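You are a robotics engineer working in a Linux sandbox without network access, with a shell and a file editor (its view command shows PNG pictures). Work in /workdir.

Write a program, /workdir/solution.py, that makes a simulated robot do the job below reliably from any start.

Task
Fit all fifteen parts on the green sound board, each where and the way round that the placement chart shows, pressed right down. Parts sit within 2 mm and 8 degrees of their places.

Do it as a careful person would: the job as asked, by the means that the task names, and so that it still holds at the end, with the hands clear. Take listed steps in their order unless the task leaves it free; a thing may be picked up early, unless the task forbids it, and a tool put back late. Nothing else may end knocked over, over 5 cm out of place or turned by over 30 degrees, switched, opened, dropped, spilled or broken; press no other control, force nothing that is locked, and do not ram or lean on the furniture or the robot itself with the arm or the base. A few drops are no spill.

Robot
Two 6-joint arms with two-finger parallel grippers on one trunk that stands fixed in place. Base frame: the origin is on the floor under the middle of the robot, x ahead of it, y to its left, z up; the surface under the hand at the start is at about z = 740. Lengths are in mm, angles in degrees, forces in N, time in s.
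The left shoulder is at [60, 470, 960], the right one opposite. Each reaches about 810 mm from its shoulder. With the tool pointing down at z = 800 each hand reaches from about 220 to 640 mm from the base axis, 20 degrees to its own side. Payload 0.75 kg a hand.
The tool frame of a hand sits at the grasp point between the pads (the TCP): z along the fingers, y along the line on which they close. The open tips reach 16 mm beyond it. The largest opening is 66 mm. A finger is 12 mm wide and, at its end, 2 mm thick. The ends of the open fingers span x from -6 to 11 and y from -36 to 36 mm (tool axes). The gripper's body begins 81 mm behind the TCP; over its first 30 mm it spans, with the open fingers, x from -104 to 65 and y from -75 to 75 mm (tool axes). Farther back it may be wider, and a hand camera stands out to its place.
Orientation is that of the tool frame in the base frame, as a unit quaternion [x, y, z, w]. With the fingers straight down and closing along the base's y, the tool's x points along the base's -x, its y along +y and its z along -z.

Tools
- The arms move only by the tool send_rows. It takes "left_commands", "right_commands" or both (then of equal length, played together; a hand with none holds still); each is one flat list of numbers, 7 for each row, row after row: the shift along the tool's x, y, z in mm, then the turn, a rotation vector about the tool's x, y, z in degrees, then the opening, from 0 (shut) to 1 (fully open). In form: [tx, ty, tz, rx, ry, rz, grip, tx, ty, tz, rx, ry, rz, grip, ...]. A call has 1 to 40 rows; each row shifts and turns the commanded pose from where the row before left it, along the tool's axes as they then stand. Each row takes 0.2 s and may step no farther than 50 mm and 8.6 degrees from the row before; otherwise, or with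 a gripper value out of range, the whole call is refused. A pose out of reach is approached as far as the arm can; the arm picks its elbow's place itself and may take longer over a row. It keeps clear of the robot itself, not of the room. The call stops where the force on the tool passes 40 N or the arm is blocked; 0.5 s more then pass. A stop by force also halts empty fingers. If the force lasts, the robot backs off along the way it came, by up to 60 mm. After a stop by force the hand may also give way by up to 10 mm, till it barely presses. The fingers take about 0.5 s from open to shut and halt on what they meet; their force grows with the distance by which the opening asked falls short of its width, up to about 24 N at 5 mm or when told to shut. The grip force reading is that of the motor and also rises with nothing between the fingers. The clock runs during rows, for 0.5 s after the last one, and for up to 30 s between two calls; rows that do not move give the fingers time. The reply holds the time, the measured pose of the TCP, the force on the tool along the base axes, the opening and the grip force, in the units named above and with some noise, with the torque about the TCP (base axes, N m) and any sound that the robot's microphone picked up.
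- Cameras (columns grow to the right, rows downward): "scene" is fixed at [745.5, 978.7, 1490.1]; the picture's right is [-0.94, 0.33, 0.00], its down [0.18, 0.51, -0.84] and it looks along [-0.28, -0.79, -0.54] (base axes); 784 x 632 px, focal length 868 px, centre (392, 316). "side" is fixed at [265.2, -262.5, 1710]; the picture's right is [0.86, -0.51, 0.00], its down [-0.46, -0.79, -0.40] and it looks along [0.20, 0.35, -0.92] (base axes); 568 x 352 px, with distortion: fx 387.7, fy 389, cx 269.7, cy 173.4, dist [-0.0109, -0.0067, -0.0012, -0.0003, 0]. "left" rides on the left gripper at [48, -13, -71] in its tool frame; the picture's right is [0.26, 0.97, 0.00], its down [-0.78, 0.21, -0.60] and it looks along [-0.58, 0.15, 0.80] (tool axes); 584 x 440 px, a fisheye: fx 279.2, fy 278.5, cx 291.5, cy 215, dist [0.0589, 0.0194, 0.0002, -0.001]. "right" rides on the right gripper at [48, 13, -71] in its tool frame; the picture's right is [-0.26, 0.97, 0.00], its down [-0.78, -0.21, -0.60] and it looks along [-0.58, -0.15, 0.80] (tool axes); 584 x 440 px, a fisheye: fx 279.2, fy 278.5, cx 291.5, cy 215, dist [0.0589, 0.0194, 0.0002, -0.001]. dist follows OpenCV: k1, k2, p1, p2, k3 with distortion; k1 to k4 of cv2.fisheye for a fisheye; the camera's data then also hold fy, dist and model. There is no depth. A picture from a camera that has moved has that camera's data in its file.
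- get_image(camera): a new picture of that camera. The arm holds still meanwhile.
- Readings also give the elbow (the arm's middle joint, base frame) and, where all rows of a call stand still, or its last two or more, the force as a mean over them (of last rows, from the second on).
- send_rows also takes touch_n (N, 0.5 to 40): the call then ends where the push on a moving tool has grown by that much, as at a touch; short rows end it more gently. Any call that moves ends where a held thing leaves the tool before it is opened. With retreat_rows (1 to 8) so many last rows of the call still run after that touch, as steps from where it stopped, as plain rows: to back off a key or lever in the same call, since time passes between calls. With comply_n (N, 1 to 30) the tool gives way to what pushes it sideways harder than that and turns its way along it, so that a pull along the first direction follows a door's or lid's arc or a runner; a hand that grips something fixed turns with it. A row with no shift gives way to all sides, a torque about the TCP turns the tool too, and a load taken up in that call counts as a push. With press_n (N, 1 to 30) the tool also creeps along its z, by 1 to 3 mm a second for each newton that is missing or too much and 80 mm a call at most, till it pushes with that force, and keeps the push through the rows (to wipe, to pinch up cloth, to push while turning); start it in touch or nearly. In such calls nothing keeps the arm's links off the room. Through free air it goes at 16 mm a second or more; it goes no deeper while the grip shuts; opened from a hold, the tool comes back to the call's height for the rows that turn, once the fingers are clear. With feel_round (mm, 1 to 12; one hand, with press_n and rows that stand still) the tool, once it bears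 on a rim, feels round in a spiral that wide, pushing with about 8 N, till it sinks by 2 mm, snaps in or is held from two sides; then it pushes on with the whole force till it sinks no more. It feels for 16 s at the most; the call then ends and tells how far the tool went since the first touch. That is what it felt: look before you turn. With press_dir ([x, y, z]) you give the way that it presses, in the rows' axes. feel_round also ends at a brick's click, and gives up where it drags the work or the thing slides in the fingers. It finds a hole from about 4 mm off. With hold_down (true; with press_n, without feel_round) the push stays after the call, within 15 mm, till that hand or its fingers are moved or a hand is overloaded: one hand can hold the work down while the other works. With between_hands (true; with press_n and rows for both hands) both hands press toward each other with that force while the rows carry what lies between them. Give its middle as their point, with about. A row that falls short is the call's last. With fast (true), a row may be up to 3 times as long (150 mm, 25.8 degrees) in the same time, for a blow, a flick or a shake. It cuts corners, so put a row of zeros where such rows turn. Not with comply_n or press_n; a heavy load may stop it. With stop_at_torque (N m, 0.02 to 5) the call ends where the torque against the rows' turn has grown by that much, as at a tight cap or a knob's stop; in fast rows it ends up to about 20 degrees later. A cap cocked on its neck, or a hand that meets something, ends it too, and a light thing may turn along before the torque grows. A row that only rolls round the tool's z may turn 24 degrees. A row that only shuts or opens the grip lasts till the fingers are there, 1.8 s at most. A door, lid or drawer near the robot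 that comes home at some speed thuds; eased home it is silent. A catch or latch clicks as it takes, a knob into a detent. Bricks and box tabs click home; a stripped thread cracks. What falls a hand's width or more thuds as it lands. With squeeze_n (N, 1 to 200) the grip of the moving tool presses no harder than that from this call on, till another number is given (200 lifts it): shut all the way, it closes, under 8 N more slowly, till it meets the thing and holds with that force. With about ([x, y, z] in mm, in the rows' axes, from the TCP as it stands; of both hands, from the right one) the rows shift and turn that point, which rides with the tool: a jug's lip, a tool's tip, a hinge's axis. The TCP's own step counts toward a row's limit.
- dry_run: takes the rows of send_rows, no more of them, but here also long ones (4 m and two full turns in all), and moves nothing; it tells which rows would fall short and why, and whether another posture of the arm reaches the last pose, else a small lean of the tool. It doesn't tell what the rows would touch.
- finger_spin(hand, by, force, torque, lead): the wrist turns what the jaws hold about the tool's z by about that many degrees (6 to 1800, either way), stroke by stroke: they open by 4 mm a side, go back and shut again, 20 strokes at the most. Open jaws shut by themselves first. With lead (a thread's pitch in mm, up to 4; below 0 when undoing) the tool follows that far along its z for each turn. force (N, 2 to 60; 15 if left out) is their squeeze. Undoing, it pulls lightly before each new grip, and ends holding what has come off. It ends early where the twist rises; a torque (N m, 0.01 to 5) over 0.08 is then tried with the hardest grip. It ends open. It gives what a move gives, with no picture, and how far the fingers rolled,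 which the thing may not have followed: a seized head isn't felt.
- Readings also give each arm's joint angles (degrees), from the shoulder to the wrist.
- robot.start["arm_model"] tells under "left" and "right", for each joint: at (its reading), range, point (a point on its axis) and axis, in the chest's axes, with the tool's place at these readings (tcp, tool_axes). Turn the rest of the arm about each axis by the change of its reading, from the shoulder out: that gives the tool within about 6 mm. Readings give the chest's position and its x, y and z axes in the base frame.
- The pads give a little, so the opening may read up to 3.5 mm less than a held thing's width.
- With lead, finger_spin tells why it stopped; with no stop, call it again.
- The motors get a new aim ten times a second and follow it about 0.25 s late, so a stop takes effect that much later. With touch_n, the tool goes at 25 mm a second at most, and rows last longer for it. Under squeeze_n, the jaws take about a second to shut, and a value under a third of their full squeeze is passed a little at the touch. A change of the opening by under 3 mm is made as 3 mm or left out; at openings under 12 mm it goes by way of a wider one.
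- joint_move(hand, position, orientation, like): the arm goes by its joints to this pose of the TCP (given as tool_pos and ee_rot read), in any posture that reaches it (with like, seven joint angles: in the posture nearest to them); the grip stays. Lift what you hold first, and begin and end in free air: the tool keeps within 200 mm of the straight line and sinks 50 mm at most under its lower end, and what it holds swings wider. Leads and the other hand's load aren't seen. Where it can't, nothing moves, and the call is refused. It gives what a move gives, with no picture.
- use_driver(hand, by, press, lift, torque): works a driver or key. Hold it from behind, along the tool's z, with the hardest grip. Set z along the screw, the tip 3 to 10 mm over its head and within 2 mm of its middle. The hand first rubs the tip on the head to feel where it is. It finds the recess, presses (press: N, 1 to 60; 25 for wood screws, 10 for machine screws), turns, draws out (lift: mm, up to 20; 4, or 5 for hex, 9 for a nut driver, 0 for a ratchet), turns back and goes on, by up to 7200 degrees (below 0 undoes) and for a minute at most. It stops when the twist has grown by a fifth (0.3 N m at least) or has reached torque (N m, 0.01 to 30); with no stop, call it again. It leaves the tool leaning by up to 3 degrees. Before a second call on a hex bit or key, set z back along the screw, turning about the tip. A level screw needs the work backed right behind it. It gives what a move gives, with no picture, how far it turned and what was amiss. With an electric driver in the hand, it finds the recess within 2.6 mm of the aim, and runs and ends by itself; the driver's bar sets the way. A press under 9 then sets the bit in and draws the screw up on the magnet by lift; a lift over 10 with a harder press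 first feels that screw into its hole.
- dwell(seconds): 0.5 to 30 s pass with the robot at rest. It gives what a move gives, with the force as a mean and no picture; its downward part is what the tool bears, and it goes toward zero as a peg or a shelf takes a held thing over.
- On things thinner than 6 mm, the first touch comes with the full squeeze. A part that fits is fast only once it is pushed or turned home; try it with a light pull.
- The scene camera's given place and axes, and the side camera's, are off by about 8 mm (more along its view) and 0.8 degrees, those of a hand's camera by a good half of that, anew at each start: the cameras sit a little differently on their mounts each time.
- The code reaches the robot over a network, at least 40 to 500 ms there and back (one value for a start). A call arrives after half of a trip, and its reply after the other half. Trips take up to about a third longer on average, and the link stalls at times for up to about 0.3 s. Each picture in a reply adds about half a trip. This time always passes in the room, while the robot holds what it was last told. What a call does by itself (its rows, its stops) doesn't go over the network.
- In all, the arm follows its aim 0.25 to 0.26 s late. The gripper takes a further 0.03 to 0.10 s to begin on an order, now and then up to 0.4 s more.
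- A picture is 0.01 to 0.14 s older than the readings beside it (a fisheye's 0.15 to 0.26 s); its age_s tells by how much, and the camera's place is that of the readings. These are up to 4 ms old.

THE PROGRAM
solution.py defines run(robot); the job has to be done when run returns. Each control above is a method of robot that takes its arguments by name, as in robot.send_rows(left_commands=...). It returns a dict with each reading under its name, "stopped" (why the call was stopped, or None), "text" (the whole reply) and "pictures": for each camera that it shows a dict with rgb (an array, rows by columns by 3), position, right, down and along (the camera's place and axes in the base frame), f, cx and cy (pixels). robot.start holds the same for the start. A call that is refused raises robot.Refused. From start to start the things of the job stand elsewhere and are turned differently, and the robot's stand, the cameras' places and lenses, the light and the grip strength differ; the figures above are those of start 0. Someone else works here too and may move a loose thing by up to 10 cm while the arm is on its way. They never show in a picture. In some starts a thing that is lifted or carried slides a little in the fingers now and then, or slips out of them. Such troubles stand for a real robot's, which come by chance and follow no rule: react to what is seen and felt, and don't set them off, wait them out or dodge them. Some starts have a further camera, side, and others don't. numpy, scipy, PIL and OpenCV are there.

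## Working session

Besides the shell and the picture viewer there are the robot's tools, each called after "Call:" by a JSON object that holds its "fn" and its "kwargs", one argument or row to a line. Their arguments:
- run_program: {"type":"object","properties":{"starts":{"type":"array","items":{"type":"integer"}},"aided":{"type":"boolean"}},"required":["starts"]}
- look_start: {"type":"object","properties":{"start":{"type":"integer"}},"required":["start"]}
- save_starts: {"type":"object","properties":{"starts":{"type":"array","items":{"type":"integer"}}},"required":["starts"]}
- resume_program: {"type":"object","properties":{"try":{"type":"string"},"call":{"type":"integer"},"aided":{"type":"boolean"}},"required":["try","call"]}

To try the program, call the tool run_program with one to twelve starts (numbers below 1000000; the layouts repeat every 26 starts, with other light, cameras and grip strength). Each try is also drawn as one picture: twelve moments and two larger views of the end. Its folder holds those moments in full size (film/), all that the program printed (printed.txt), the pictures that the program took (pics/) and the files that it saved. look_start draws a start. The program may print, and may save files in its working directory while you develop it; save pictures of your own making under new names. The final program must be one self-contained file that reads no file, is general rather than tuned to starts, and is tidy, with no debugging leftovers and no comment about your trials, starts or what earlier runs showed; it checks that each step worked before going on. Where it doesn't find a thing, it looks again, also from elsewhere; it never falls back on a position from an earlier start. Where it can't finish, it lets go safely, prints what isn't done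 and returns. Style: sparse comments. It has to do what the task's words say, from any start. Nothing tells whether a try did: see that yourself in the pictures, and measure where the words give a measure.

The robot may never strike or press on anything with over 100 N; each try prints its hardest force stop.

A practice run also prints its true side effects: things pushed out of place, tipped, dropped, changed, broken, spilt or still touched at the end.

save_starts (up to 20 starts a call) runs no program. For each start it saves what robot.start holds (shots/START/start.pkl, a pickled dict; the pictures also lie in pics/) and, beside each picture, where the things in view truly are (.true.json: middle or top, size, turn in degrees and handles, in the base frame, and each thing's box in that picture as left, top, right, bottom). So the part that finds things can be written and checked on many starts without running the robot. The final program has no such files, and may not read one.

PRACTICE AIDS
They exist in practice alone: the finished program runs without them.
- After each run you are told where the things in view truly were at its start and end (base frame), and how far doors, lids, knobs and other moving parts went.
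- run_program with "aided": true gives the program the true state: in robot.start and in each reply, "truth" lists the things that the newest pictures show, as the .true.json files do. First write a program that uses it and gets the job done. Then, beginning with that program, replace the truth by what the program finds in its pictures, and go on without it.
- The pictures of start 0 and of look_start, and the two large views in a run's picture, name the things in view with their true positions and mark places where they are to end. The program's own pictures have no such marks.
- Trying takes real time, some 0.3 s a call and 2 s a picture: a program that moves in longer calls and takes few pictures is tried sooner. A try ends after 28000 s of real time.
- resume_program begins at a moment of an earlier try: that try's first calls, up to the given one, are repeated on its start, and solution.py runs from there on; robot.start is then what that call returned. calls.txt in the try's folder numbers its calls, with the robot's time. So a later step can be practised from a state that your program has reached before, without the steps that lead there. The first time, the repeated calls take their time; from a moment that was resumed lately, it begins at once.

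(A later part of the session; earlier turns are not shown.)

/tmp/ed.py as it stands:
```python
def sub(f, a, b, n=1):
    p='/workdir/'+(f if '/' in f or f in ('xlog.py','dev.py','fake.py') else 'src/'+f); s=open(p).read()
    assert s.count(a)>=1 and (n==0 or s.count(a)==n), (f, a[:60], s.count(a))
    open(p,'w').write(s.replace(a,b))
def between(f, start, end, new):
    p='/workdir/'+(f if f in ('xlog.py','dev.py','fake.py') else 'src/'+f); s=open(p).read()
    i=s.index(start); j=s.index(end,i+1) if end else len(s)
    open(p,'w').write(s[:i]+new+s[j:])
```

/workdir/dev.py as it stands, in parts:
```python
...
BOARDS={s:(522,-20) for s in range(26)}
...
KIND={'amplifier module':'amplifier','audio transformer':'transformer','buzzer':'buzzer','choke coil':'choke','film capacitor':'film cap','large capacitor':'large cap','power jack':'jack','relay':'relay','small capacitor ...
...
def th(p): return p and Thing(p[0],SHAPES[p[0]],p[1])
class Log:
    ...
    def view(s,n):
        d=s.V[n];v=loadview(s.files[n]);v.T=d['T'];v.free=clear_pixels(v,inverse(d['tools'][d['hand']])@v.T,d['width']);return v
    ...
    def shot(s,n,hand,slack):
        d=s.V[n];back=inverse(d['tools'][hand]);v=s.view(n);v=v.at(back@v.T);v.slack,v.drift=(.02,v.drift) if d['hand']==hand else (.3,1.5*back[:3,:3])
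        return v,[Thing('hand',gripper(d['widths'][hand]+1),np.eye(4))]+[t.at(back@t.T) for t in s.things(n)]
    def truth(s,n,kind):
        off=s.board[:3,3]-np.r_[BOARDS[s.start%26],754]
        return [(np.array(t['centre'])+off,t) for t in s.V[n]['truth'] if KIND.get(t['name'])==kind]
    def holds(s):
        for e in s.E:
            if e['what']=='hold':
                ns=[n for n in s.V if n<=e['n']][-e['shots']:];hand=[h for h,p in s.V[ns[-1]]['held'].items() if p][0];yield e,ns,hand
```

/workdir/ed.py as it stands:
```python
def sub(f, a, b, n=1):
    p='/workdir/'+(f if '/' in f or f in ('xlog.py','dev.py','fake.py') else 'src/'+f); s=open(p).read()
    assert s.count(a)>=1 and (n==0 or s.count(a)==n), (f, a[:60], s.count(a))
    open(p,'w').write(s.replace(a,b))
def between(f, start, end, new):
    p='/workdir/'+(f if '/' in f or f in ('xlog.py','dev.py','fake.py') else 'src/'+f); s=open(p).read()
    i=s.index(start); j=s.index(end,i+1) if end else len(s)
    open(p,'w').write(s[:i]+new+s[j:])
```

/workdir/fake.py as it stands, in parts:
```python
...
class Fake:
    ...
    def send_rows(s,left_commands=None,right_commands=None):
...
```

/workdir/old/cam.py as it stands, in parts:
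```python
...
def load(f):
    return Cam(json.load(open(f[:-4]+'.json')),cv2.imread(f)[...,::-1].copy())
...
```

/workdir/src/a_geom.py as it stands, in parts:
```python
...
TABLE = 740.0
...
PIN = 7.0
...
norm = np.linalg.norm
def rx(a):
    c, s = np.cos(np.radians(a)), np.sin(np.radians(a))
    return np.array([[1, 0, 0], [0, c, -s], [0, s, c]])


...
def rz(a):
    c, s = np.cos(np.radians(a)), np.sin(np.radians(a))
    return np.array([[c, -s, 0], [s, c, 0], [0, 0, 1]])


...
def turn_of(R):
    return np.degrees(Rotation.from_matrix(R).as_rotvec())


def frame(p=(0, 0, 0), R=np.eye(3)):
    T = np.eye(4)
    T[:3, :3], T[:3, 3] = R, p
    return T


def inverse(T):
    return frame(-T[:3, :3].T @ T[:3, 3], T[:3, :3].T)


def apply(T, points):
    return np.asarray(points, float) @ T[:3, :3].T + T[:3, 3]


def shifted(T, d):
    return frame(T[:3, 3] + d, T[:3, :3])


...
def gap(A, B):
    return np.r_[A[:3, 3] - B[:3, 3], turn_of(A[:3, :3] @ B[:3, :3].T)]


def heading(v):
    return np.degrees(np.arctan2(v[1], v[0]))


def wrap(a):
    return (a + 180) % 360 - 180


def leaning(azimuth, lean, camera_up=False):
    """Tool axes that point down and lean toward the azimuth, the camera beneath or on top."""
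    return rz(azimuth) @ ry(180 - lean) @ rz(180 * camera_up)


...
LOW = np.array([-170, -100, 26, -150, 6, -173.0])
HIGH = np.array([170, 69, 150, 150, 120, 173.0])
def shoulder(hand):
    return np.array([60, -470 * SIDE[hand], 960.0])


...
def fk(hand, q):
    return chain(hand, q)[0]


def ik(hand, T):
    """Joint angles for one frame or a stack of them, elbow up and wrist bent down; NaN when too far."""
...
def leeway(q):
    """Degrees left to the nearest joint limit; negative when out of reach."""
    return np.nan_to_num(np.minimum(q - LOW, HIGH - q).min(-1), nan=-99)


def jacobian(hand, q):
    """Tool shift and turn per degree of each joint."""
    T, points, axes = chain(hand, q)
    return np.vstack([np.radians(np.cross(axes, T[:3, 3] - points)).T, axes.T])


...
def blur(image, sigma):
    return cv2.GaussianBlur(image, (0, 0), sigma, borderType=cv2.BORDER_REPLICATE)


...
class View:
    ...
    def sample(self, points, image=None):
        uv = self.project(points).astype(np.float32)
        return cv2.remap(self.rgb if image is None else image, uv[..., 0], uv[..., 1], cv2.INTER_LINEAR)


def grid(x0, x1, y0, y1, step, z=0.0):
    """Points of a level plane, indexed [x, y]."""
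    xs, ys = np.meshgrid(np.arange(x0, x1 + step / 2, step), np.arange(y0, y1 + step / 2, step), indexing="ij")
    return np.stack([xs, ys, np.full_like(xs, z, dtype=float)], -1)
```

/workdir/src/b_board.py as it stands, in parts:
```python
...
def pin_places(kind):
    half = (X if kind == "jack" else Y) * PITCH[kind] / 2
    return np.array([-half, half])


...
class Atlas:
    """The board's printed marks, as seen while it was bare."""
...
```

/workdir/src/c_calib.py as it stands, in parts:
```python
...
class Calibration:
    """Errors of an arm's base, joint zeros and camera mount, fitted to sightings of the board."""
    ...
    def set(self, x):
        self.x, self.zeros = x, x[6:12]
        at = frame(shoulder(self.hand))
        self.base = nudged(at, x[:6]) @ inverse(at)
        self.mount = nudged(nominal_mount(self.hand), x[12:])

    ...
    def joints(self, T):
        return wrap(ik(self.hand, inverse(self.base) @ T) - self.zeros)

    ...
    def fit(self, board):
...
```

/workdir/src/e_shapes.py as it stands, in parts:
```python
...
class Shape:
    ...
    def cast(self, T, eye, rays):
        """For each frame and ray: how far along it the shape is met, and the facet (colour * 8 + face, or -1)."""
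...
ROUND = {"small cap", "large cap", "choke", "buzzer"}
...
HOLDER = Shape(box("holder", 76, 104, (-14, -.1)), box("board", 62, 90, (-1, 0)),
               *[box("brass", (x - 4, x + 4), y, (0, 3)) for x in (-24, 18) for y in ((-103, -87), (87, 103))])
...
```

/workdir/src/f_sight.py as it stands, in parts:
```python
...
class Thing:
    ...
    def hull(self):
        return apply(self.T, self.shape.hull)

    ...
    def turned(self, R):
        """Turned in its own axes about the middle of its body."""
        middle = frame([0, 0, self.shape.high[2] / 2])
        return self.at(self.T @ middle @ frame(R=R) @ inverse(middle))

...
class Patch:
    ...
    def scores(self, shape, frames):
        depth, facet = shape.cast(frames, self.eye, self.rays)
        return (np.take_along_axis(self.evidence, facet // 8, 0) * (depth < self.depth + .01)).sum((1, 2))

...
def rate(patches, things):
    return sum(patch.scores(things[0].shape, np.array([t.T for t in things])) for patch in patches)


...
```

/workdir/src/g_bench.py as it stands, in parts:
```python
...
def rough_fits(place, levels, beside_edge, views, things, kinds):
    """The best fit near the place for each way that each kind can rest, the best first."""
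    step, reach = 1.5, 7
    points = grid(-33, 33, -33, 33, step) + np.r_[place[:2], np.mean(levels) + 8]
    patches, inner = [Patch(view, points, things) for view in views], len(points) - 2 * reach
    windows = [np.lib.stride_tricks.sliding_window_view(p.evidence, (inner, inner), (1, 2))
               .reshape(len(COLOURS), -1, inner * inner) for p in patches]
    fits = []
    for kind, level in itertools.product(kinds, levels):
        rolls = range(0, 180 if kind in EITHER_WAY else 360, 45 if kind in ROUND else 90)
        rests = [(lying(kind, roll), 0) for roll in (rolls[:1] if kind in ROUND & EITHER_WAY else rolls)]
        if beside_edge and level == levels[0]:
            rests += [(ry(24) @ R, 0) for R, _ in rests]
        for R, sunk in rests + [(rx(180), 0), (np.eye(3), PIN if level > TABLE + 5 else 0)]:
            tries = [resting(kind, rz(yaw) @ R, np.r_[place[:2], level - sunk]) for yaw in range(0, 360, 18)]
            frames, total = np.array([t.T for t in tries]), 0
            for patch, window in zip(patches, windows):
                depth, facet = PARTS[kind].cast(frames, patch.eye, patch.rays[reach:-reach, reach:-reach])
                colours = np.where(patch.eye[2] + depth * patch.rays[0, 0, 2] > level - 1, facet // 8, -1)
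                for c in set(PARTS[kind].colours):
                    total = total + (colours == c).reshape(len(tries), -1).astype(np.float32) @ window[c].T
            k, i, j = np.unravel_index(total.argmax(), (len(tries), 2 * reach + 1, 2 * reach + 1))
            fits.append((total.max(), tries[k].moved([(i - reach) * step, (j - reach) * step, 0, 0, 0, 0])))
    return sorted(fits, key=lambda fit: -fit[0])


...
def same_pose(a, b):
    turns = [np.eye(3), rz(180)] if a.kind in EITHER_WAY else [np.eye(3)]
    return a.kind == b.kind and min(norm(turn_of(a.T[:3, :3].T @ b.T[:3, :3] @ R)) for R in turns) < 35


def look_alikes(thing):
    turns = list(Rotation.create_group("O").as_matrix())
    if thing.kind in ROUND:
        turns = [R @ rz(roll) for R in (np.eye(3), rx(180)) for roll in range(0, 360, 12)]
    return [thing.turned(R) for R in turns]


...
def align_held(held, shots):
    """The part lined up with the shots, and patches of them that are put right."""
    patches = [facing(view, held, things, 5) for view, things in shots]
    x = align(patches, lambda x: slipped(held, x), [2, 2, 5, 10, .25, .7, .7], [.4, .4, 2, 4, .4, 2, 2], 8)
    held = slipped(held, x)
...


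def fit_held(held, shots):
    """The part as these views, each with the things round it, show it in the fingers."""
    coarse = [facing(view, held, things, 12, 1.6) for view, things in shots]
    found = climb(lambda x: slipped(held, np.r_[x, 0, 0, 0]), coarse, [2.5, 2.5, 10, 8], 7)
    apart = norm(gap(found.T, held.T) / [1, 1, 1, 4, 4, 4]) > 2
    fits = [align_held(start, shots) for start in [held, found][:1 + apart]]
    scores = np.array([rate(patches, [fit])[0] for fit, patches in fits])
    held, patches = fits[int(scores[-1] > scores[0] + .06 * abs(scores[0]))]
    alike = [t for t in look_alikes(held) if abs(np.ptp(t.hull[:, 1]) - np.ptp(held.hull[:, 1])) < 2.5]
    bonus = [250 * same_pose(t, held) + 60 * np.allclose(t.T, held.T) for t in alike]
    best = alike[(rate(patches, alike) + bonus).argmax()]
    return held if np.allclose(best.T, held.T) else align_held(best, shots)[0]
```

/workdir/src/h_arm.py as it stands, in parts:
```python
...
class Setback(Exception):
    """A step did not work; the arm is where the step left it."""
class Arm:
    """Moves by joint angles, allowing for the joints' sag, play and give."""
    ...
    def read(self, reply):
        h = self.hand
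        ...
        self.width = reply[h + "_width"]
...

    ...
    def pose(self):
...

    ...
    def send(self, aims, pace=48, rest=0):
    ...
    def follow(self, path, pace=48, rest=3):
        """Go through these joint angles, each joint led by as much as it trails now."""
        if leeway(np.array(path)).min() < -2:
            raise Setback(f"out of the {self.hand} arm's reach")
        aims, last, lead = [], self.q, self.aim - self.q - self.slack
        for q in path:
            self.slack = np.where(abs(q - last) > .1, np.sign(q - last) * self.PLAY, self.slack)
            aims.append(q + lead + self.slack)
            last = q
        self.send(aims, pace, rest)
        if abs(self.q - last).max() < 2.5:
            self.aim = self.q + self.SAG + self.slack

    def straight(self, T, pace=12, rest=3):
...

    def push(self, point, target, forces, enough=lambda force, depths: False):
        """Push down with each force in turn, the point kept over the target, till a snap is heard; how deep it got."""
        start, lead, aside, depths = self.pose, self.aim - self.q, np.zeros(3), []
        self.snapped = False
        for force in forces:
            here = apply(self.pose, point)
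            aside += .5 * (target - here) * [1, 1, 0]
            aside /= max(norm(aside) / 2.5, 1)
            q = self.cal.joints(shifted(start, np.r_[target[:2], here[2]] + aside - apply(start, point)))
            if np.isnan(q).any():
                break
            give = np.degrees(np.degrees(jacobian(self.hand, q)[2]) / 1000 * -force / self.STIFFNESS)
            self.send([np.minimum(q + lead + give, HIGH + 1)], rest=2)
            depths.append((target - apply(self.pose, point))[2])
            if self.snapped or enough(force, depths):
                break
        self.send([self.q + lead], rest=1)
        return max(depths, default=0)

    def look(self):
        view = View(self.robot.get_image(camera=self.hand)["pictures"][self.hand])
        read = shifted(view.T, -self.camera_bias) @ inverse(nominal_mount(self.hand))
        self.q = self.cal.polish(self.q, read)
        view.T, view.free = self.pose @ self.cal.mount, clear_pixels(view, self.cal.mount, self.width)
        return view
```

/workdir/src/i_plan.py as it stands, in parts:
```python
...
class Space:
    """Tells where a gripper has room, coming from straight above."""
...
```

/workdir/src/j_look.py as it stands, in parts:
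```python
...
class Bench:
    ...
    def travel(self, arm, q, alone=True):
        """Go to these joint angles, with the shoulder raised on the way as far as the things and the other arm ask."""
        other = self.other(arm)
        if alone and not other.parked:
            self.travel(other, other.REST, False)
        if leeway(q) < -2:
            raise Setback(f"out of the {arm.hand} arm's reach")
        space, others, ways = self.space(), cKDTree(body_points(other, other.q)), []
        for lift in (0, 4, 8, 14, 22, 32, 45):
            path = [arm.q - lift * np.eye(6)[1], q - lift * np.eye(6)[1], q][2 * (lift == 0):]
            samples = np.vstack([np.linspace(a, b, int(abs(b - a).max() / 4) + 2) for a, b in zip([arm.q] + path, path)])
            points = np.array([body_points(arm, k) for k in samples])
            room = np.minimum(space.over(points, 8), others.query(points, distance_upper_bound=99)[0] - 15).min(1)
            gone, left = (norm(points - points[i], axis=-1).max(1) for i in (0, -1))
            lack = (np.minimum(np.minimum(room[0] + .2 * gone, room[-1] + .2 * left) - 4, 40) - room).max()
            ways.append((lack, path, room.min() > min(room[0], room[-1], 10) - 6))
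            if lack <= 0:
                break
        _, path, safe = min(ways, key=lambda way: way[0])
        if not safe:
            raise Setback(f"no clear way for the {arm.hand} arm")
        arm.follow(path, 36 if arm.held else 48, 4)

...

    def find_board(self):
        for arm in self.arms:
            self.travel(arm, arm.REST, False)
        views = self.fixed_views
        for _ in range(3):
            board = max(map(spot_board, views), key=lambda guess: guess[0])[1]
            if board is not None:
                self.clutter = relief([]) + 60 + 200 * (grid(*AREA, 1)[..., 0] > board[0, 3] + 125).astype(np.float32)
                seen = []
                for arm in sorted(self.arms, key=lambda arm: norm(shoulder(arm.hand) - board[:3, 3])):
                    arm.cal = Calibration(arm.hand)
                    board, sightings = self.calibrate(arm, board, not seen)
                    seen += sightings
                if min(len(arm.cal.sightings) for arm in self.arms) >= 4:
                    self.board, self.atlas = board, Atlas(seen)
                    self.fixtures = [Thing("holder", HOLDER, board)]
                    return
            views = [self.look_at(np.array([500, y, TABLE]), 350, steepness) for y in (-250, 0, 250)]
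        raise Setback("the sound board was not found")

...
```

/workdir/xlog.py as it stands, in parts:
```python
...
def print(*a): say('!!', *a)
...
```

View /tmp/m.png

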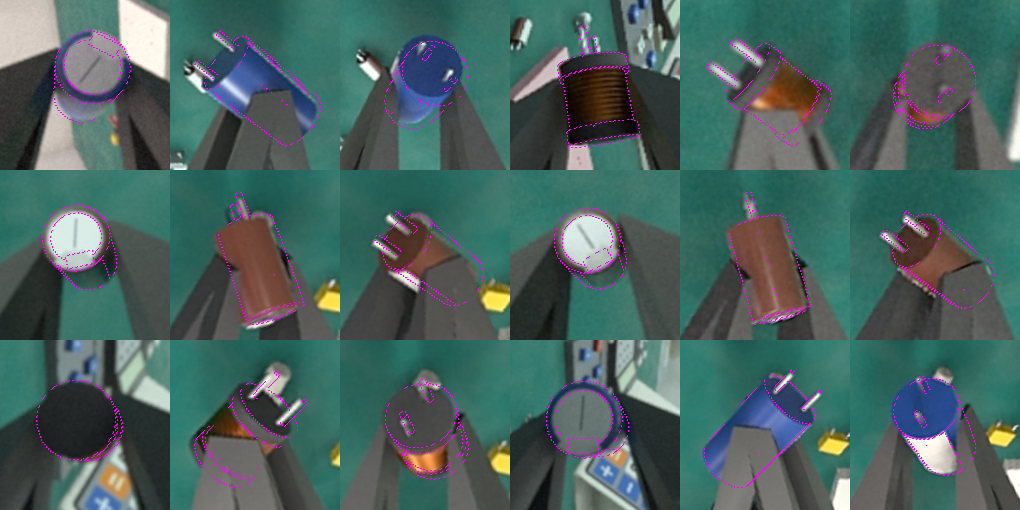

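```bash
cd /workdir && export OMP_NUM_THREADS=1 && cat > t_roll0.py <<'EOF'
exec(open('/workdir/dev.py').read())
D=[]
for run in sys.argv[1:]:
    G=Log(run);b=np.r_[BOARDS[G.start%26],754.]
    for e,ns,hand in G.holds():
        nxt=[x for x in G.E if x['n']>e['n'] and x['what'] in('atlas','step')]
        if not nxt or nxt[0]['what']!='atlas': continue
        at=nxt[0];d=G.V[at['n']];held=th(e['after']);k=held.kind
        tool=at['after']@inverse(d['T'])@d['tools'][hand];part=held.at(tool@held.T)
        ts=[t for t in d['truth'] if KIND.get(t['name'])==k]
        if not ts: continue
        t=min(ts,key=lambda t:norm(np.array(t['centre'])-b-part.centre))
        if norm(np.array(t['centre'])-b-part.centre)>8: continue
        D.append(dict(run=run,n=e['n'],ns=ns,hand=hand,before=e['before'],after=e['after'],tool=tool,centre=np.array(t['centre'])-b,yaw=t['yaw']+90,tilt=t['tilt']))
pickle.dump(D,open('/workdir/holds.pkl','wb'));print(len(D))
EOF
python t_roll0.py 033_start{35,36,38,44,46,32,28}
cat > t_roll.py <<'EOF'
exec(open('/workdir/dev.py').read())
D=pickle.load(open('/workdir/holds.pkl','rb'));Gs={}
def err(d,held):
    p=held.at(d['tool']@held.T);return wrap(2*(d['yaw']-heading(p.T[:3,0])))/2
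def pin_scores(held,patches,rolls):
    out=[]
    pins=(pin_places(held.kind)[:,None]-Z*np.linspace(1,PIN-.5,8)[:,None]).reshape(-1,3)
    for p in patches:
        v=p.view;light=np.log(blur((v.rgb*v.gains).mean(2),.8)+15);ridge=light-blur(light,2.2)
        pts=np.array([apply(held.turned(rz(r)).T,pins) for r in rolls])
        vis=(held.shape.cast(held.T,p.eye,apply(held.T,pins)-p.eye)[0]>1-1.3/norm(held.centre-p.eye))
        sh=grid(-1,1,-1,1,.5)[...,:2].reshape(-1,2);ax=p.strides/norm(p.strides,axis=1,keepdims=True)
        S=np.array([(v.sample(pts+.5*s@ax,ridge.astype(np.float32))*vis).sum(1)-.1*s@s for s in sh])
        out.append(S.max(0))
    return np.array(out)
if __name__=='__main__':
  R=[]
  for d in D:
    if d['after'][0] not in ROUND: continue
    G=Gs.setdefault(d['run'],None) or Log(d['run']);Gs[d['run']]=G
    shots=[G.shot(k,d['hand'],0) for k in d['ns']];held=th(d['after'])
    h2,patches=align_held(held,shots)
    rolls=np.arange(-20,20.1,1);S=pin_scores(h2,patches,rolls);r=rolls[S.sum(0).argmax()]
    h3=h2.turned(rz(r));h4,_=align_held(h3,shots)
    R.append([err(d,held),err(d,h2),err(d,h3),err(d,h4)])
    if abs(np.array(R[-1])).max()>2.2: print(d['run'][-2:],d['n'],held.kind,np.round(R[-1],1),rolls[S.argmax(1)],np.ptp(S,axis=1).round(1))
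  print(len(R),np.sqrt((np.array(R)**2).mean(0)),np.median(abs(np.array(R)),0),(abs(np.array(R))>2.2).sum(0))
EOF
time python t_roll.py
```

```text
101
35 579 large cap [-1.  -1.2 -2.2 -0.8] [-20.   2.   0.] [0.  3.8 0.6]
35 884 choke [ 0.7 -2.6 -6.6 -3.3] [-20.   7.  -5.] [0.  2.5 3.4]
35 1022 small cap [5.8 0.8 1.8 1.5] [-20.  -3.   0.] [0.  0.6 4.1]
36 390 large cap [-11.2 -10.6  -3.6 -17.2] [-20.  -7. -10.] [0.  2.1 0.3]
36 451 large cap [ 2.6  1.  -0.   0.9] [-20.   1.   1.] [0.  1.2 6.5]
36 728 choke [ 7.2  0.  -1.  -0.1] [ 1. -1.  2.] [3.  3.7 0.2]
36 1075 small cap [-5.2 -5.3 -3.3 -5.3] [-20.  -4.  -2.] [0.  0.5 3.5]
38 336 large cap [-1.9 -3.   2.  -2.5] [-20.  -2.  -6.] [0.  0.5 1.4]
38 611 choke [-2.2 -2.5 -3.5 -2.5] [-20.  -3.   1.] [0.  1.3 1.6]
44 773 large cap [-0.6 -0.6 -2.6 -0.4] [-20.   7.   2.] [0.  2.2 0.8]
44 922 choke [ 1.1  2.  -8.   1.5] [-20.  12.   3.] [0.  1.5 2.4]
46 376 large cap [-2.1 -1.7 -2.7 -1.7] [-20.   2.  -2.] [0.  1.4 0.8]
46 744 large cap [-4.  -2.3 -1.3 -2.3] [-20.  -1.  -3.] [0.  5.4 1. ]
46 937 choke [-4.4 -2.6  5.4 -1.1] [-20. -12.  -8.] [0.  1.4 0.3]
46 1006 choke [-2.9 -4.6 -1.6 -2.7] [-20.  -2.   0.] [0.  3.1 1.4]
46 1156 small cap [-2.6 -3.3 -2.3 -2.4] [-20.  -3.  -1.] [0.  2.5 1.5]
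46 1211 buzzer [ -2.2  -4.8 -10.8  -6.5] [-20.   7.  -2.] [0.  3.2 2.8]
46 1308 small cap [-12.9 -11.7  -5.7 -10.4] [-20.  -5. -12.] [0.  1.  0.9]
32 696 large cap [-1.1 -0.1 -5.1  0.5] [-20.   6.   2.] [0.  1.5 3.5]
32 1248 small cap [-3.  -0.5 -0.5 -0.3] [-20.   3.  -1.] [0.  1.9 6.1]
41 [3.51 3.06 3.14 3.59] [0.99 0.6  1.1  0.57] [12 11 13 10]
real	2m40.859s
user	2m37.854s
sys	0m3.160s
```

```bash
cd /workdir && export OMP_NUM_THREADS=1 && cat > /tmp/a.py <<'EOF'
exec(open('/workdir/dev.py').read())
G=Log('033_start28');print(G.V[488]['q'],G.V[488]['tools']['left'][:3].round(2))
st=[e for e in G.E if e['what']=='step'][-1];c=[e for e in G.E if e['what']=='confirm'][-1];cal=Calibration('left');cal.set(G.L['cal']['left'])
for T in (st['part'][1],c['after'][1]):
    print([cal.joints(shifted(T@st['grasp'],h*Z)).round(1) for h in (45,12,0)])
print([(m[0],m[3],m[4]) for m in G.L['moves'] if 486<m[0]<492])
EOF
python /tmp/a.py; grep -n "^\(48[6-9]\|49[0-1]\)" runs/033_start28/calls.txt | cut -c1-400
```

```text
[ 73.75  53.41  75.05 -35.22  78.79 -35.24] [[  0.39   0.76   0.51 337.68]
 [  0.6   -0.63   0.49  45.1 ]
 [  0.7    0.12  -0.71 762.38]]
[array([  36.9,   41.6,   95. ,   62.2,   66.6, -133.7]), array([  36.9,   46.2,   93.9,   63.6,   64.8, -137.1]), array([  36.9,   48. ,   93.4,   64.1,   64.2, -138.2])]
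[array([  36.8,   39.7,   99. ,   66.2,   62.5, -133.9]), array([  36.8,   44.5,   98. ,   67.9,   60.8, -137.7]), array([  36.9,   46.3,   97.4,   68.5,   60.3, -139. ])]
[(487, [292.1, 77.1, 754.7], [-0.7, 2.7, 2.4]), (489, [292.1, 77.1, 754.4], [-2.2, 5.1, 2.6]), (490, [344.5, 120.2, 854.0], [1.2, -5.9, -3.9]), (491, [384.5, -20.7, 1216.4], [-0.5, 4.5, 0.1])]
486:486 1433.2 s send_rows
487:487 1438.8 s send_rows
488:488 1439.1 s get_image
489:489 1442.2 s send_rows
490:490 1446.0 s send_rows
491:491 1449.3 s send_rows
```

```bash
cd /workdir && export OMP_NUM_THREADS=1 && cat > /tmp/a.py <<'EOF'
exec(open('/workdir/dev.py').read())
G=Log('033_start28');cal=Calibration('left');cal.set(G.L['cal']['left'])
st=[e for e in G.E if e['what']=='step'][-2]
print([cal.joints(shifted(st['part'][1]@st['grasp'],h*Z)).round(1) for h in (45,0)],[cal.joints(shifted(st['goal']@st['grasp'],h*Z)).round(1) for h in (45,0)])
for m in G.L['moves']:
    if 476<m[0]<490: print(m[:7])
for n in (457,465,486): print(n,[(a['q'].round(1),a['aim'].round(1)) for a in G.L['states'][n]['arms'] if abs(a['q'][1]+10)>5])
# how often do moves end away from the aim elsewhere
for s in (35,36,38,44,46,32):
    L=Log(f'033_start{s}').L
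    print(s,[(n,(a['aim']-a['q']).round(1)) for n,S in L['states'].items() for a in S['arms'] if abs(a['aim']-a['q']).max()>2.2])
EOF
python /tmp/a.py; ls runs/033_start28 runs/033_start28/film
```

```text
[array([ 76.2,  36.3, 100.5, -51.8,  57.9, 126.4]), array([ 76.2,  42.7,  99.5, -54.7,  54.9, 131.8])] [array([ 73.7,  48.8,  75.3, -34. ,  82.8, -46.8]), array([ 73.7,  54.4,  74.1, -34.3,  79.4, -44.1])]
(477, 'left', 1421.8, [290.9, 75.8, 792.7], [-1.9, 6.3, 1.7], 16.4, None)
(478, 'left', 1422.7, [291.3, 76.3, 792.4], [-1.2, 4.6, 2.5], 16.4, None)
(479, 'left', 1424.1, [292.1, 76.6, 774.2], [-2.8, 5.6, 2.6], 16.4, None)
(480, 'left', 1425.5, [292.5, 75.0, 763.8], [-2.1, 5.0, 3.4], 16.4, None)
(481, 'left', 1427.0, [292.5, 75.8, 757.4], [-0.8, 0.7, 2.6], 16.4, None)
(482, 'left', 1428.4, [292.0, 76.3, 756.1], [-0.2, 0.5, 2.3], 16.4, None)
(483, 'left', 1429.3, [292.0, 76.4, 756.0], [-1.0, 2.0, 2.1], 16.4, None)
(484, 'left', 1430.8, [292.0, 76.5, 755.7], [-0.9, 0.9, 2.8], 16.4, None)
(485, 'left', 1432.3, [292.1, 76.6, 755.6], [-0.2, -0.9, 2.2], 26.5, None)
(486, 'left', 1433.2, [292.0, 76.7, 755.5], [0.3, -0.5, 1.9], 26.5, None)
(487, 'left', 1438.8, [292.1, 77.1, 754.7], [-0.7, 2.7, 2.4], 65.9, None)
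(489, 'left', 1442.2, [292.1, 77.1, 754.4], [-2.2, 5.1, 2.6], 26.1, None)
457 [(array([ 43.8,  25.8, 123.5, 105.1,  29.8,  41.7]), array([ 43.7,  24.5, 124. , 105. ,  29.6,  41.8]))]
465 [(array([  51.8,   56.9,   55.3,   15.3,   94.5, -160.1]), array([  52. ,   57.2,   55.2,   15.2,   94.7, -160.3]))]
486 [(array([ 73.8,  53.4,  74.9, -35.1,  78.9, -35. ]), array([ 74. ,  50.4,  76.6, -33. ,  80. , -53.7]))]
35 []
36 [(188, array([ 0.3,  0.3, -0.2,  4.1,  0.5, -3.9]))]
38 []
44 []
46 []
32 []
runs/033_start28:
calls.txt
film
film.png
log.pkl
log.txt
pics
printed.txt
solution.py

runs/033_start28/film:
00_0s.png
01_45s.png
02_77s.png
03_128s.png
04_204s.png
05_325s.png
06_423s.png
07_623s.png
08_882s.png
09_1148s.png
10_1272s.png
11_1463s.png
```

```bash
cd /workdir; grep -l dry_run *.py old/*/* 2>/dev/null; cat build.py; cat runs/033_start28/printed.txt | head -5
```

```text
x6.py
import sys,glob,pickle,base64
# build.py            -> clean solution.py
# build.py "dict(..)" [try call] [extra.py] -> with the logging wrapper (and a restored state)
s=''.join(open(f).read() for f in sorted(glob.glob('/workdir/src/[a-y]_*.py')))
a=sys.argv[1:];extra=[x for x in a if x.endswith('.py')];a=[x for x in a if x not in extra]
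if a:
    s+=open('/workdir/xlog.py').read()+f'CFG.update({a[0]})\n'
    if len(a)>1:
        import zlib
        L=pickle.load(open(f'/workdir/runs/{a[1]}/log.pkl','rb'));S=dict(L['states'][int(a[2])],marks=None)
        s+=f"import zlib,base64\nCFG['restore']=zlib.decompress(base64.b64decode({base64.b64encode(zlib.compress(pickle.dumps((S,(L['marks'][0],[p.round() for p in L['marks'][1]])))))!r}))\n"
s+=''.join(open(f).read() for f in extra)
open('/workdir/solution.py','w').write(s)
seated 2 steps 8 setbacks 13 34 min
```

View /workdir/runs/033_start28/film/11_1463s.png

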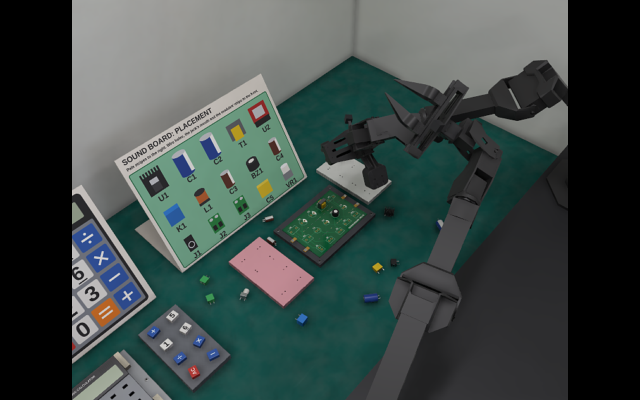

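```bash
cd /workdir && grep -n -B8 -A12 dry_run x6.py | cut -c1-220 | head -50; cat > x10.py <<'EOF'

import pickle
def run(robot):
    np.set_printoptions(precision=1, suppress=True, linewidth=200)
    print(robot.start['text'][:300]); out=[]
    arm=Arm.__new__(Arm);arm.robot,arm.hand,arm.cal=robot,'left',Calibration('left');arm.snapped=False;arm.opening=0;arm.read(robot.start);arm.aim=arm.q.copy()
    def go(shift,turn_=(0,0,0),n=1,g=0):
        R=fk('left',arm.q)[:3,:3];r=robot.send_rows(left_commands=[*(R.T@shift/n),*(R.T@turn_/n),g]*n+[0,0,0,0,0,0,g]*2);arm.read(r)
        t=r['text'];print(shift,r['left_tool_pos'],arm.q,r['stopped'],[l for l in t.split('\n') if not l.startswith(('left_','right_','time','chest'))])
    go(-2*Z);go(-2*Z);go(0*Z,g=.4);go(45*Z,n=4,g=.4);go(45*Z,n=4,g=.4);go(40*X,n=3,g=.4);go(60*Z+40*X,n=4,g=.4)
    here=fk('left',arm.q);rng=np.random.default_rng(0)
    for i in range(420):
        while True:
            T=frame([rng.uniform(230,340),rng.uniform(-60,330),rng.uniform(748,800)],leaning(rng.uniform(-130,130),rng.uniform(0,60),rng.integers(2)))
            q=ik('left',T)
            if leeway(q)>3 and leeway(ik('left',shifted(T,80*Z+80*X)))>3: break
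        poses=[here,shifted(T,80*Z+80*X),T];rows=[]
        for a,b in zip(poses,poses[1:]): s=inverse(a)@b;rows+=[*s[:3,3],*turn_of(s[:3,:3]),.4]
        try: t=robot.dry_run(left_commands=[float(x) for x in rows])['text']
        except robot.Refused as e: t='REF '+str(e)
        out.append((T,t))
    pickle.dump(out,open('dry.pkl','wb'))
EOF
python build.py x10.py
```

```text
7-    for a in arms:
8-        n = 0
9-        while n < 110:
10-            R = leaning(rng.uniform(-120, 120), rng.uniform(0, 62), rng.integers(2)); T = frame(np.r_[rng.uniform(235, 380), rng.uniform(-330, 330), rng.choice([742, 742, 790, 850])] - R @ TIP, R)
11-            q = ik(a.hand, T)
12-            if leeway(q) < 2: continue
13-            n += 1; poses = [fk(a.hand, k) for k in np.linspace(a.aim, q - [0, 8, 0, 0, 0, 0], 7)] + [T]
14-            steps = [inverse(u) @ v for u, v in zip(poses, poses[1:])]
15:            try: r = robot.dry_run(**{a.hand + '_commands': np.ravel([np.r_[s[:3, 3], turn_of(s[:3, :3]), .3] for s in steps]).tolist()})['text']
16-            except robot.Refused as e: r = 'refused ' + str(e)
17-            out['dry'].append((a.hand, q, r))
18-    pickle.dump(out, open('log.pkl', 'wb'))
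19-    for a in arms:
20-        rad = np.r_[500, -40 - shoulder(a.hand)[1] * 0, 0] - shoulder(a.hand) * [1, 1, 0]; rad /= norm(rad); tan = np.cross(Z, rad)
21-        R = leaning(heading(rad) + 15, 38, False); a.opening = 20
22-        q = ik(a.hand, frame([520, -40, 840], R)); a.follow([q - [0, 10, 0, 0, 0, 0], q]); a.straight(frame([520, -40, 810], R))
23-        for name, d, seq in (('tan', tan, [.5] * 9 + [-.5] * 14 + [.5] * 12), ('rad', rad, [1] * 8 + [-1] * 13 + [1] * 11), ('z', Z, [-1] * 8)):
24-            for s in seq:
25-                aim = ik(a.hand, shifted(fk(a.hand, a.aim), d * s)); rows = a.rows_to(aim, 48) + [np.r_[np.zeros(6), 20 / 66]] * 2; a.aim = aim
26-                r = robot.send_rows(**{a.hand + '_commands': np.ravel(rows).round(5).tolist()}); a.read(r)
27-                out['steps'].append((a.hand, name, s, aim, a.q, r[a.hand + '_tool_pos'], r[a.hand + '_contact_force'], r[a.hand + '_moment'], r['time_s']))
```

Call:
{"fn": "resume_program", "kwargs": {
  "try": "033_start28",
  "call": 483,
  "aided": true
}}

```text
start 28: the program ran to its end; ended at 1561 s after 427 calls; force stops 0; side effects: none; picture: runs/034_start28/film.png
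truly, at the start (base frame, mm): buzzer middle [429.0, -76.0, 748.0], turned 91.0 degrees; power jack middle [321.0, -40.0, 745.0], turned -138.0 degrees; relay middle [383.0, 216.0, 748.0], turned -83.0 degrees; terminal block middle [617.0, 286.0, 746.0], turned -168.0 degrees; terminal block middle [567.0, 314.0, 746.0], turned 68.0 degrees; film capacitor middle [340.0, -1.0, 744.0], turned 81.0 degrees; choke coil middle [621.0, -319.0, 747.0], turned 157.0 degrees; volume control middle [519.0, 256.0, 747.0], turned 25.0 degrees; audio transformer middle [499.0, -336.0, 749.0], turned 144.0 degrees; small capacitor middle [580.0, 108.0, 746.0], turned -179.0 degrees; small capacitor middle [639.0, 66.0, 746.0], turned 62.0 degrees; voice module middle [639.0, -218.0, 762.0], turned -90.0 degrees; large capacitor middle [436.0, 306.0, 749.0], turned -62.0 degrees; large capacitor middle [302.0, -204.0, 749.0], turned -30.0 degrees; amplifier module middle [424.0, -154.0, 747.0], turned 31.0 degrees; pink parts tray middle [522.0, 170.0, 746.0], turned -90.0 degrees
truly, at the end (base frame, mm): buzzer middle [518.0, -54.0, 757.0], turned -90.0 degrees; power jack middle [321.0, -40.0, 745.0], turned -138.0 degrees; relay middle [383.0, 216.0, 748.0], turned -83.0 degrees; terminal block middle [617.0, 286.0, 746.0], turned -168.0 degrees; terminal block middle [567.0, 314.0, 746.0], turned 68.0 degrees; film capacitor middle [340.0, -1.0, 744.0], turned 81.0 degrees; choke coil middle [621.0, -319.0, 747.0], turned 157.0 degrees; volume control middle [519.0, 256.0, 747.0], turned 25.0 degrees; audio transformer middle [562.0, -53.0, 760.0], turned 90.0 degrees; small capacitor middle [580.0, 108.0, 746.0], turned -179.0 degrees; small capacitor middle [639.0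, 66.0, 746.0], turned 62.0 degrees; voice module middle [639.0, -218.0, 762.0], turned -90.0 degrees; large capacitor middle [301.0, 72.0, 749.0], turned -40.0 degrees; large capacitor middle [302.0, -204.0, 749.0], turned -30.0 degrees; amplifier module middle [424.0, -154.0, 747.0], turned 31.0 degrees; pink parts tray middle [522.0, 170.0, 746.0], turned -90.0 degrees
time_s: 1429.3
left_tool_pos: [292.0, 76.5, 756.0]
left_ee_rot: [0.828, 0.435, 0.332, -0.122]
left_contact_force: [-0.1, 1.4, 1.0]
left_moment: [0.12, 0.08, 0.08]
left_width: 16.4
left_finger_force: 32.9
left_joint angles: [73.8, 53.3, 0.0, 74.9, -35.1, 79.0, -35.4]
left_elbow: [137.0, 204.8, 1091.1
[-0. -0. -2.] [291.8, 76.5, 754.2] [ 73.8  53.5  74.9 -35.1  78.7 -35.2] None ["left joints allow a turn about the tool's z of: [0.0, -210.0]"]
[-0. -0. -2.] [292.1, 76.8, 752.3] [ 73.7  53.7  74.9 -35.1  78.5 -35.1] None ["left joints allow a turn about the tool's z of: [0.0, -210.0]"]
[0. 0. 0.] [291.8, 77.4, 750.9] [ 73.8  54.   74.8 -35.1  78.6 -35.1] None ["left joints allow a turn about the tool's z of: [0.0, -210.0]"]
[ 0.  0. 45.] [291.9, 79.1, 783.9] [ 73.8  50.2  75.5 -34.9  82.1 -37.6] None ["left joints allow a turn about the tool's z of: [0.0, -210.0]"]
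[ 0.  0. 45.] [291.3, 80.0, 827.0] [ 73.7  45.2  75.8 -34.5  86.1 -40.3] None ["left joints allow a turn about the tool's z of: [130.0, -210.0]"]
[40.  0.  0.] [329.6, 79.7, 837.2] [ 69.6  45.9  71.8 -35.9  86.  -44.4] None ["left joints allow a turn about the tool's z of: [130.0, -220.0]"]
[40.  0. 60.] [368.4, 79.0, 883.0] [ 65.7  45.6  63.  -37.2  91.9 -53.8] None ["left joints allow a turn about the tool's z of: [120.0, -220.0]"]
```

```bash
cd /workdir && export OMP_NUM_THREADS=1 && cat > /tmp/a.py <<'EOF'
exec(open('/workdir/dev.py').read())
import re
out=pickle.load(open('runs/034_start28/dry.pkl','rb'))
print(collections.Counter(re.sub(r'[-\d.]+','#',t)[:230] for T,t in out).most_common(6))
bad=np.array(['itself' in t for T,t in out]);Ts=np.array([T for T,t in out])
P=np.array([apply(T,Space.POINTS+26*Space.SPREAD) for T in Ts])
best=[]
for px in range(150,215,5):
  for pz in range(760,900,10):
    for mode in (0,1):
        a,b=P[...,0]-px,P[...,2]-pz
        d=(np.maximum(a,b) if mode==0 else np.hypot(np.maximum(a,0),np.maximum(b,0))-15).min(1)
        best.append((int(((d>0)&bad).sum()*3+((d<=0)&~bad).sum()),px,pz,mode,int(((d>0)&bad).sum()),int(((d<=0)&~bad).sum())))
print(bad.sum(),sorted(best)[:8])
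d=np.maximum(P[...,0]-175,P[...,2]-835).min(1)
for k in np.flatnonzero(bad&(d>0))[:14]:
    i=np.maximum(P[k,:,0]-175,P[k,:,2]-835).argmin();print(d[k].round(),P[k,i].round(),Space.POINTS[i],Ts[k][:3,3].round(),ik('left',Ts[k]).round(),re.findall(r'row \d[^.]*',out[k][1])[:1])
G=Log('033_start28');T=fk('left',np.array([73.8,53.5,74.9,-35.1,78.7,-35.2]));p=apply(T,Space.POINTS+16*Space.SPREAD);i=np.maximum(p[:,0]-175,p[:,2]-835).argmin();print(p[i],Space.POINTS[i],G.L['cal']['left'][:6])
EOF
python /tmp/a.py
```

```text
[('every row is in reach', 254), ('left hand would fall short: row #, # (row #: joint # at its end (# is at the shoulder); short by # mm and # degrees; another posture of the arm reaches the last pose)', 90), ("left hand would fall short: row # (row #: the arm would meet the robot's body; short by # mm and # degrees; no clear posture reaches the last pose from here; it does with the tool turned by [#, #, #] degrees about the base axes)", 57), ('left hand would fall short: row #, # (row #: joint # at its end (# is at the shoulder); short by # mm and # degrees; no clear posture reaches the last pose from here; it does with the tool turned by [#, #, #] degrees about the bas', 6), ("left hand would fall short: row # (row #: the arm would meet the robot's body; short by # mm and # degrees; no clear posture reaches the last pose from here)", 5), ("left hand would fall short: row #, # (row #: the arm can't take that pose from this posture; short by # mm and # degrees; another posture of the arm reaches the last pose)", 3)]
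0 [(10, 150, 760, 0, 0, 10), (11, 155, 760, 0, 0, 11), (12, 160, 760, 0, 0, 12), (14, 165, 760, 0, 0, 14), (16, 170, 760, 0, 0, 16), (18, 175, 760, 0, 0, 18), (19, 180, 760, 0, 0, 19), (20, 150, 770, 0, 0, 20)]
[162.29 -53.79 783.57] [-116.  -24. -143.] [ 42.81 -29.54   1.45   0.33   0.09  -1.23]
```

```bash
cd /workdir && export OMP_NUM_THREADS=1 && sed -i "s/'itself' in t/'body' in t/" /tmp/a.py && sed -i "s/^print(collections.*//; s/^out=pickle.load(open('runs\/034_start28\/dry.pkl','rb'))/out=[o for o in pickle.load(open('runs\/034_start28\/dry.pkl','rb')) if 'joint' not in o[1]]/" /tmp/a.py && python /tmp/a.py | cut -c1-260; python - <<'EOF'
import pickle,numpy as np
for s in (35,36,38,44,46,32,28):
    L=pickle.load(open(f'/workdir/runs/033_start{s}/log.pkl','rb'));print(s,[L['cal'][h][[0,1,2,5,7,8,9,10,11]].round(1).tolist() for h in ('left','right')])
EOF
```

```text
64 [(20, 165, 820, 0, 2, 14), (24, 170, 820, 0, 1, 21), (25, 160, 820, 0, 5, 10), (27, 150, 810, 1, 2, 21), (28, 155, 830, 0, 3, 19), (29, 175, 820, 0, 1, 26), (30, 150, 800, 1, 7, 9), (30, 160, 830, 0, 2, 24)]
[162.29 -53.79 783.57] [-116.  -24. -143.] [ 42.81 -29.54   1.45   0.33   0.09  -1.23]
35 [[-11.7, -4.3, 0.0, 1.3, -0.4, -0.2, 3.3, -2.4, -4.4], [-4.6, -4.6, -1.3, -0.3, 0.5, -0.5, 0.5, -0.3, -1.7]]
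36 [[-16.1, 23.3, 0.5, 0.5, -0.7, 0.6, 0.8, 0.4, -0.1], [-10.3, 20.2, -0.0, -1.3, 0.3, 0.1, 4.4, 2.2, -3.2]]
38 [[27.3, 30.2, 0.0, -2.1, -0.1, -0.2, 2.8, 0.4, 2.0], [-20.3, 30.3, 0.8, -2.8, 0.2, 0.0, -0.9, 0.6, 0.8]]
44 [[-2.2, -1.1, 0.3, 0.3, -0.3, -0.5, 0.2, -1.1, -1.1], [3.4, 0.5, 0.3, 0.2, 0.3, 0.0, -0.7, -0.3, 1.0]]
46 [[0.5, -3.3, 0.7, 0.9, -0.1, 0.2, 2.2, 0.7, -2.6], [-5.7, -5.3, 0.2, -0.2, -0.2, -0.2, 0.6, -1.1, -0.7]]
32 [[39.9, 9.7, -1.1, -2.7, 0.1, 0.1, 0.3, 1.4, 0.2], [-19.5, 10.5, 0.7, -3.7, 0.2, -0.1, 2.0, -2.0, -0.1]]
28 [[42.8, -29.5, 1.4, -1.2, -0.2, 0.3, -4.1, 0.8, 0.9], [23.3, -24.7, -0.1, 0.9, 0.8, -0.0, -2.7, -5.0, 2.0]]
```

```bash
cd /workdir && export OMP_NUM_THREADS=1 && cp -r src old/c8 && ls runs/033_start35/pics | head -6; grep -n "^SIDE" src/a_geom.py; python - <<'EOF'
exec(open('/workdir/ed.py').read())
# frame anchored between the shoulders
sub('src/j_look.py','''                if min(len(arm.cal.sightings) for arm in self.arms) >= 4:
                    self.board, self.atlas = board, Atlas(seen)
                    self.fixtures = [Thing("holder", HOLDER, board)]
                    return
''','''                if min(len(arm.cal.sightings) for arm in self.arms) >= 4:
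                    self.board, self.atlas = self.anchored(board), Atlas(seen)
                    self.fixtures = [Thing("holder", HOLDER, self.board)]
                    return
''')
sub('src/j_look.py','''    def find_board(self):''','''    def anchored(self, board):
        """The board's frame, and the arms fitted to it, with the shoulders put back where they belong."""
        left, right = (apply(arm.cal.base, shoulder(arm.hand)) for arm in self.arms)
        chest = frame((left + right) / 2 * [1, 1, 0], rz(heading(left - right) - 90))
        board = frame(shoulder("left") * X) @ inverse(chest) @ board
        for arm in self.arms:
            arm.cal.fit(board)
        return board

    def find_board(self):''')
sub('src/j_look.py','''path = [arm.q - lift * np.eye(6)[1], q - lift * np.eye(6)[1], q][2 * (lift == 0):]''','''path = [np.clip(end - lift * np.eye(6)[1], LOW, HIGH) for end in (arm.q, q) if lift] + [q]''')
# following
sub('src/h_arm.py','''        if leeway(np.array(path)).min() < -2:
''','''        if np.isnan(path).any() or leeway(path[-1]) < min(leeway(self.q), 0) - 2:
''')
sub('src/h_arm.py','''        if abs(self.q - last).max() < 2.5:
            self.aim = self.q + self.SAG + self.slack
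''','''        self.aim, off = self.q + self.SAG + self.slack, gap(self.pose, self.cal.tool(last))
        if norm(off[:3]) > 30 or norm(off[3:]) > 6:
            raise Setback(f"the {self.hand} arm did not get where it was sent")
''')
between('src/h_arm.py','    def push(self, point','    def look(self):','')
open('src/h_arm.py','a').write('''

class Push:
    """Bears down with a point of an arm's tool, kept over a target, till a snap is heard."""

    def __init__(self, arm, point, target):
        self.arm, self.point, self.target, self.axes = arm, point, target, arm.pose[:3, :3]
        self.lead, self.aside, self.twist = arm.aim - arm.q, np.zeros(3), 0
        arm.snapped = False

    @property
    def miss(self):
        return self.target - apply(self.arm.pose, self.point)

    def bear(self, force, twist=None):
        """Push with this force, turned by the twist about the upright; how far the point is below the target."""
        arm, twist = self.arm, self.twist if twist is None else twist
        self.aside += .5 * self.miss * [1, 1, 0]
        self.aside /= max(norm(self.aside) / 2.5, 1)
        place = self.target + self.aside - self.miss[2] * Z
        turns = [rz(t) @ self.axes for t in np.linspace(self.twist, twist, int(abs(twist - self.twist) / 1.6) + 2)]
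        path = arm.cal.joints(np.array([frame(place - R @ self.point, R) for R in turns]))
        if not arm.snapped and not np.isnan(path).any():
            give = np.degrees(np.degrees(jacobian(arm.hand, path[-1])[2]) / 1000 * -force / arm.STIFFNESS)
            aims, way = path + self.lead + give, path[-1] - path[0]
            play = np.where(abs(way) > .1, np.sign(way) * arm.PLAY - arm.slack, 0)
            arm.send(np.minimum([*(aims + play)[1:] if way.any() else [], aims[-1]], HIGH + 1), rest=2)
            self.twist = twist
        return self.miss[2]

    def ease(self):
        self.arm.send([self.arm.q + self.lead], rest=1)
''')
sub('src/h_arm.py','''[*(aims + play)[1:] if way.any() else [], aims[-1]]''','''list(aims[1:] + play) * way.any() + [aims[-1]]''')
# in-hand fit
between('src/g_bench.py','    held, patches = fits[int(scores[-1]','@@@END@@@' if 0 else '    return held if np.allclose(best.T','''    held, patches = fits[int(scores[-1] > scores[0] + .06 * abs(scores[0]))]
    alike = [t for t in look_alikes(held) if abs(np.ptp(t.hull[:, 1]) - np.ptp(held.hull[:, 1])) < 2.5]
    leads = np.array([rate([patch], alike) - rate([patch], [held]) for patch in patches])
    bonus = [250 * same_pose(t, held) + 60 * np.allclose(t.T, held.T) for t in alike]
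    # The hand's own camera looks against the light, so each of the other pictures must agree to a change.
    best = alike[np.where(leads[1:].min(0) > -150, leads.sum(0) + bonus, -np.inf).argmax()]
''')
sub('src/g_bench.py','''    return held if np.allclose(best.T, held.T) else align_held(best, shots)[0]''','''    return align_held(best, shots)[0]''')
sub('src/g_bench.py','''        for R, sunk in rests + [(rx(180), 0), (np.eye(3), PIN if level > TABLE + 5 else 0)]:''','''        upright = [(np.eye(3), PIN)] if level > TABLE + 5 else [(np.eye(3), 0)] * (kind == "buzzer")
        for R, sunk in rests + [(rx(180), 0)] + upright:''')
EOF
sed -n '/^def fit_held/,$p' src/g_bench.py
```

```text
000_left.json
000_left.png
000_right.json
000_right.png
000_scene.json
000_scene.png
18:SIDE = {"left": -1, "right": 1}
def fit_held(held, shots):
    """The part as these views, each with the things round it, show it in the fingers."""
    coarse = [facing(view, held, things, 12, 1.6) for view, things in shots]
    found = climb(lambda x: slipped(held, np.r_[x, 0, 0, 0]), coarse, [2.5, 2.5, 10, 8], 7)
    apart = norm(gap(found.T, held.T) / [1, 1, 1, 4, 4, 4]) > 2
    fits = [align_held(start, shots) for start in [held, found][:1 + apart]]
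    scores = np.array([rate(patches, [fit])[0] for fit, patches in fits])
    held, patches = fits[int(scores[-1] > scores[0] + .06 * abs(scores[0]))]
    alike = [t for t in look_alikes(held) if abs(np.ptp(t.hull[:, 1]) - np.ptp(held.hull[:, 1])) < 2.5]
    leads = np.array([rate([patch], alike) - rate([patch], [held]) for patch in patches])
    bonus = [250 * same_pose(t, held) + 60 * np.allclose(t.T, held.T) for t in alike]
    # The hand's own camera looks against the light, so each of the other pictures must agree to a change.
    best = alike[np.where(leads[1:].min(0) > -150, leads.sum(0) + bonus, -np.inf).argmax()]
    return align_held(best, shots)[0]
```

```bash
cd /workdir && export OMP_NUM_THREADS=1 && cat > /tmp/a.py <<'EOF'
exec(open('/workdir/dev.py').read())
for run in ('033_start36','033_start35','033_start44','033_start38','033_start32','033_start28'):
    G=Log(run);o=[]
    for e in G.E:
        if e['what']=='confirm' and e['before'][0]=='large cap' and e['before'][1][2,2]<-.9:
            st=[x for x in G.E if x['what']=='step' and x['n']<e['n']][-1];n=min(k for k in G.V if k>st['n']);v=G.view(n)
            c=min([c for c,t in G.truth(n,'large cap')],key=lambda c:norm(c-th(e['before']).centre))
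            o.append((np.median((v.sample(grid(-4,4,-4,4,1)+np.r_[c[:2],769.7])*v.gains).reshape(-1,3),0).round().tolist(),e['ok']))
    print(run,o)
EOF
python /tmp/a.py
```

```text
033_start36 [([132.0, 144.0, 176.0], False), ([131.0, 143.0, 178.0], False), ([126.0, 137.0, 176.0], False), ([48.0, 71.0, 129.0], True), ([54.0, 71.0, 118.0], True)]
033_start35 [([96.0, 112.0, 154.0], False), ([76.0, 89.0, 147.0], True)]
033_start44 [([103.0, 110.0, 152.0], False), ([159.0, 163.0, 187.0], True), ([55.0, 70.0, 117.0], True)]
033_start38 [([29.0, 69.0, 79.0], True), ([34.0, 89.0, 81.0], True)]
033_start32 []
033_start28 [([111.0, 118.0, 156.0], False), ([44.0, 65.0, 112.0], True)]
```

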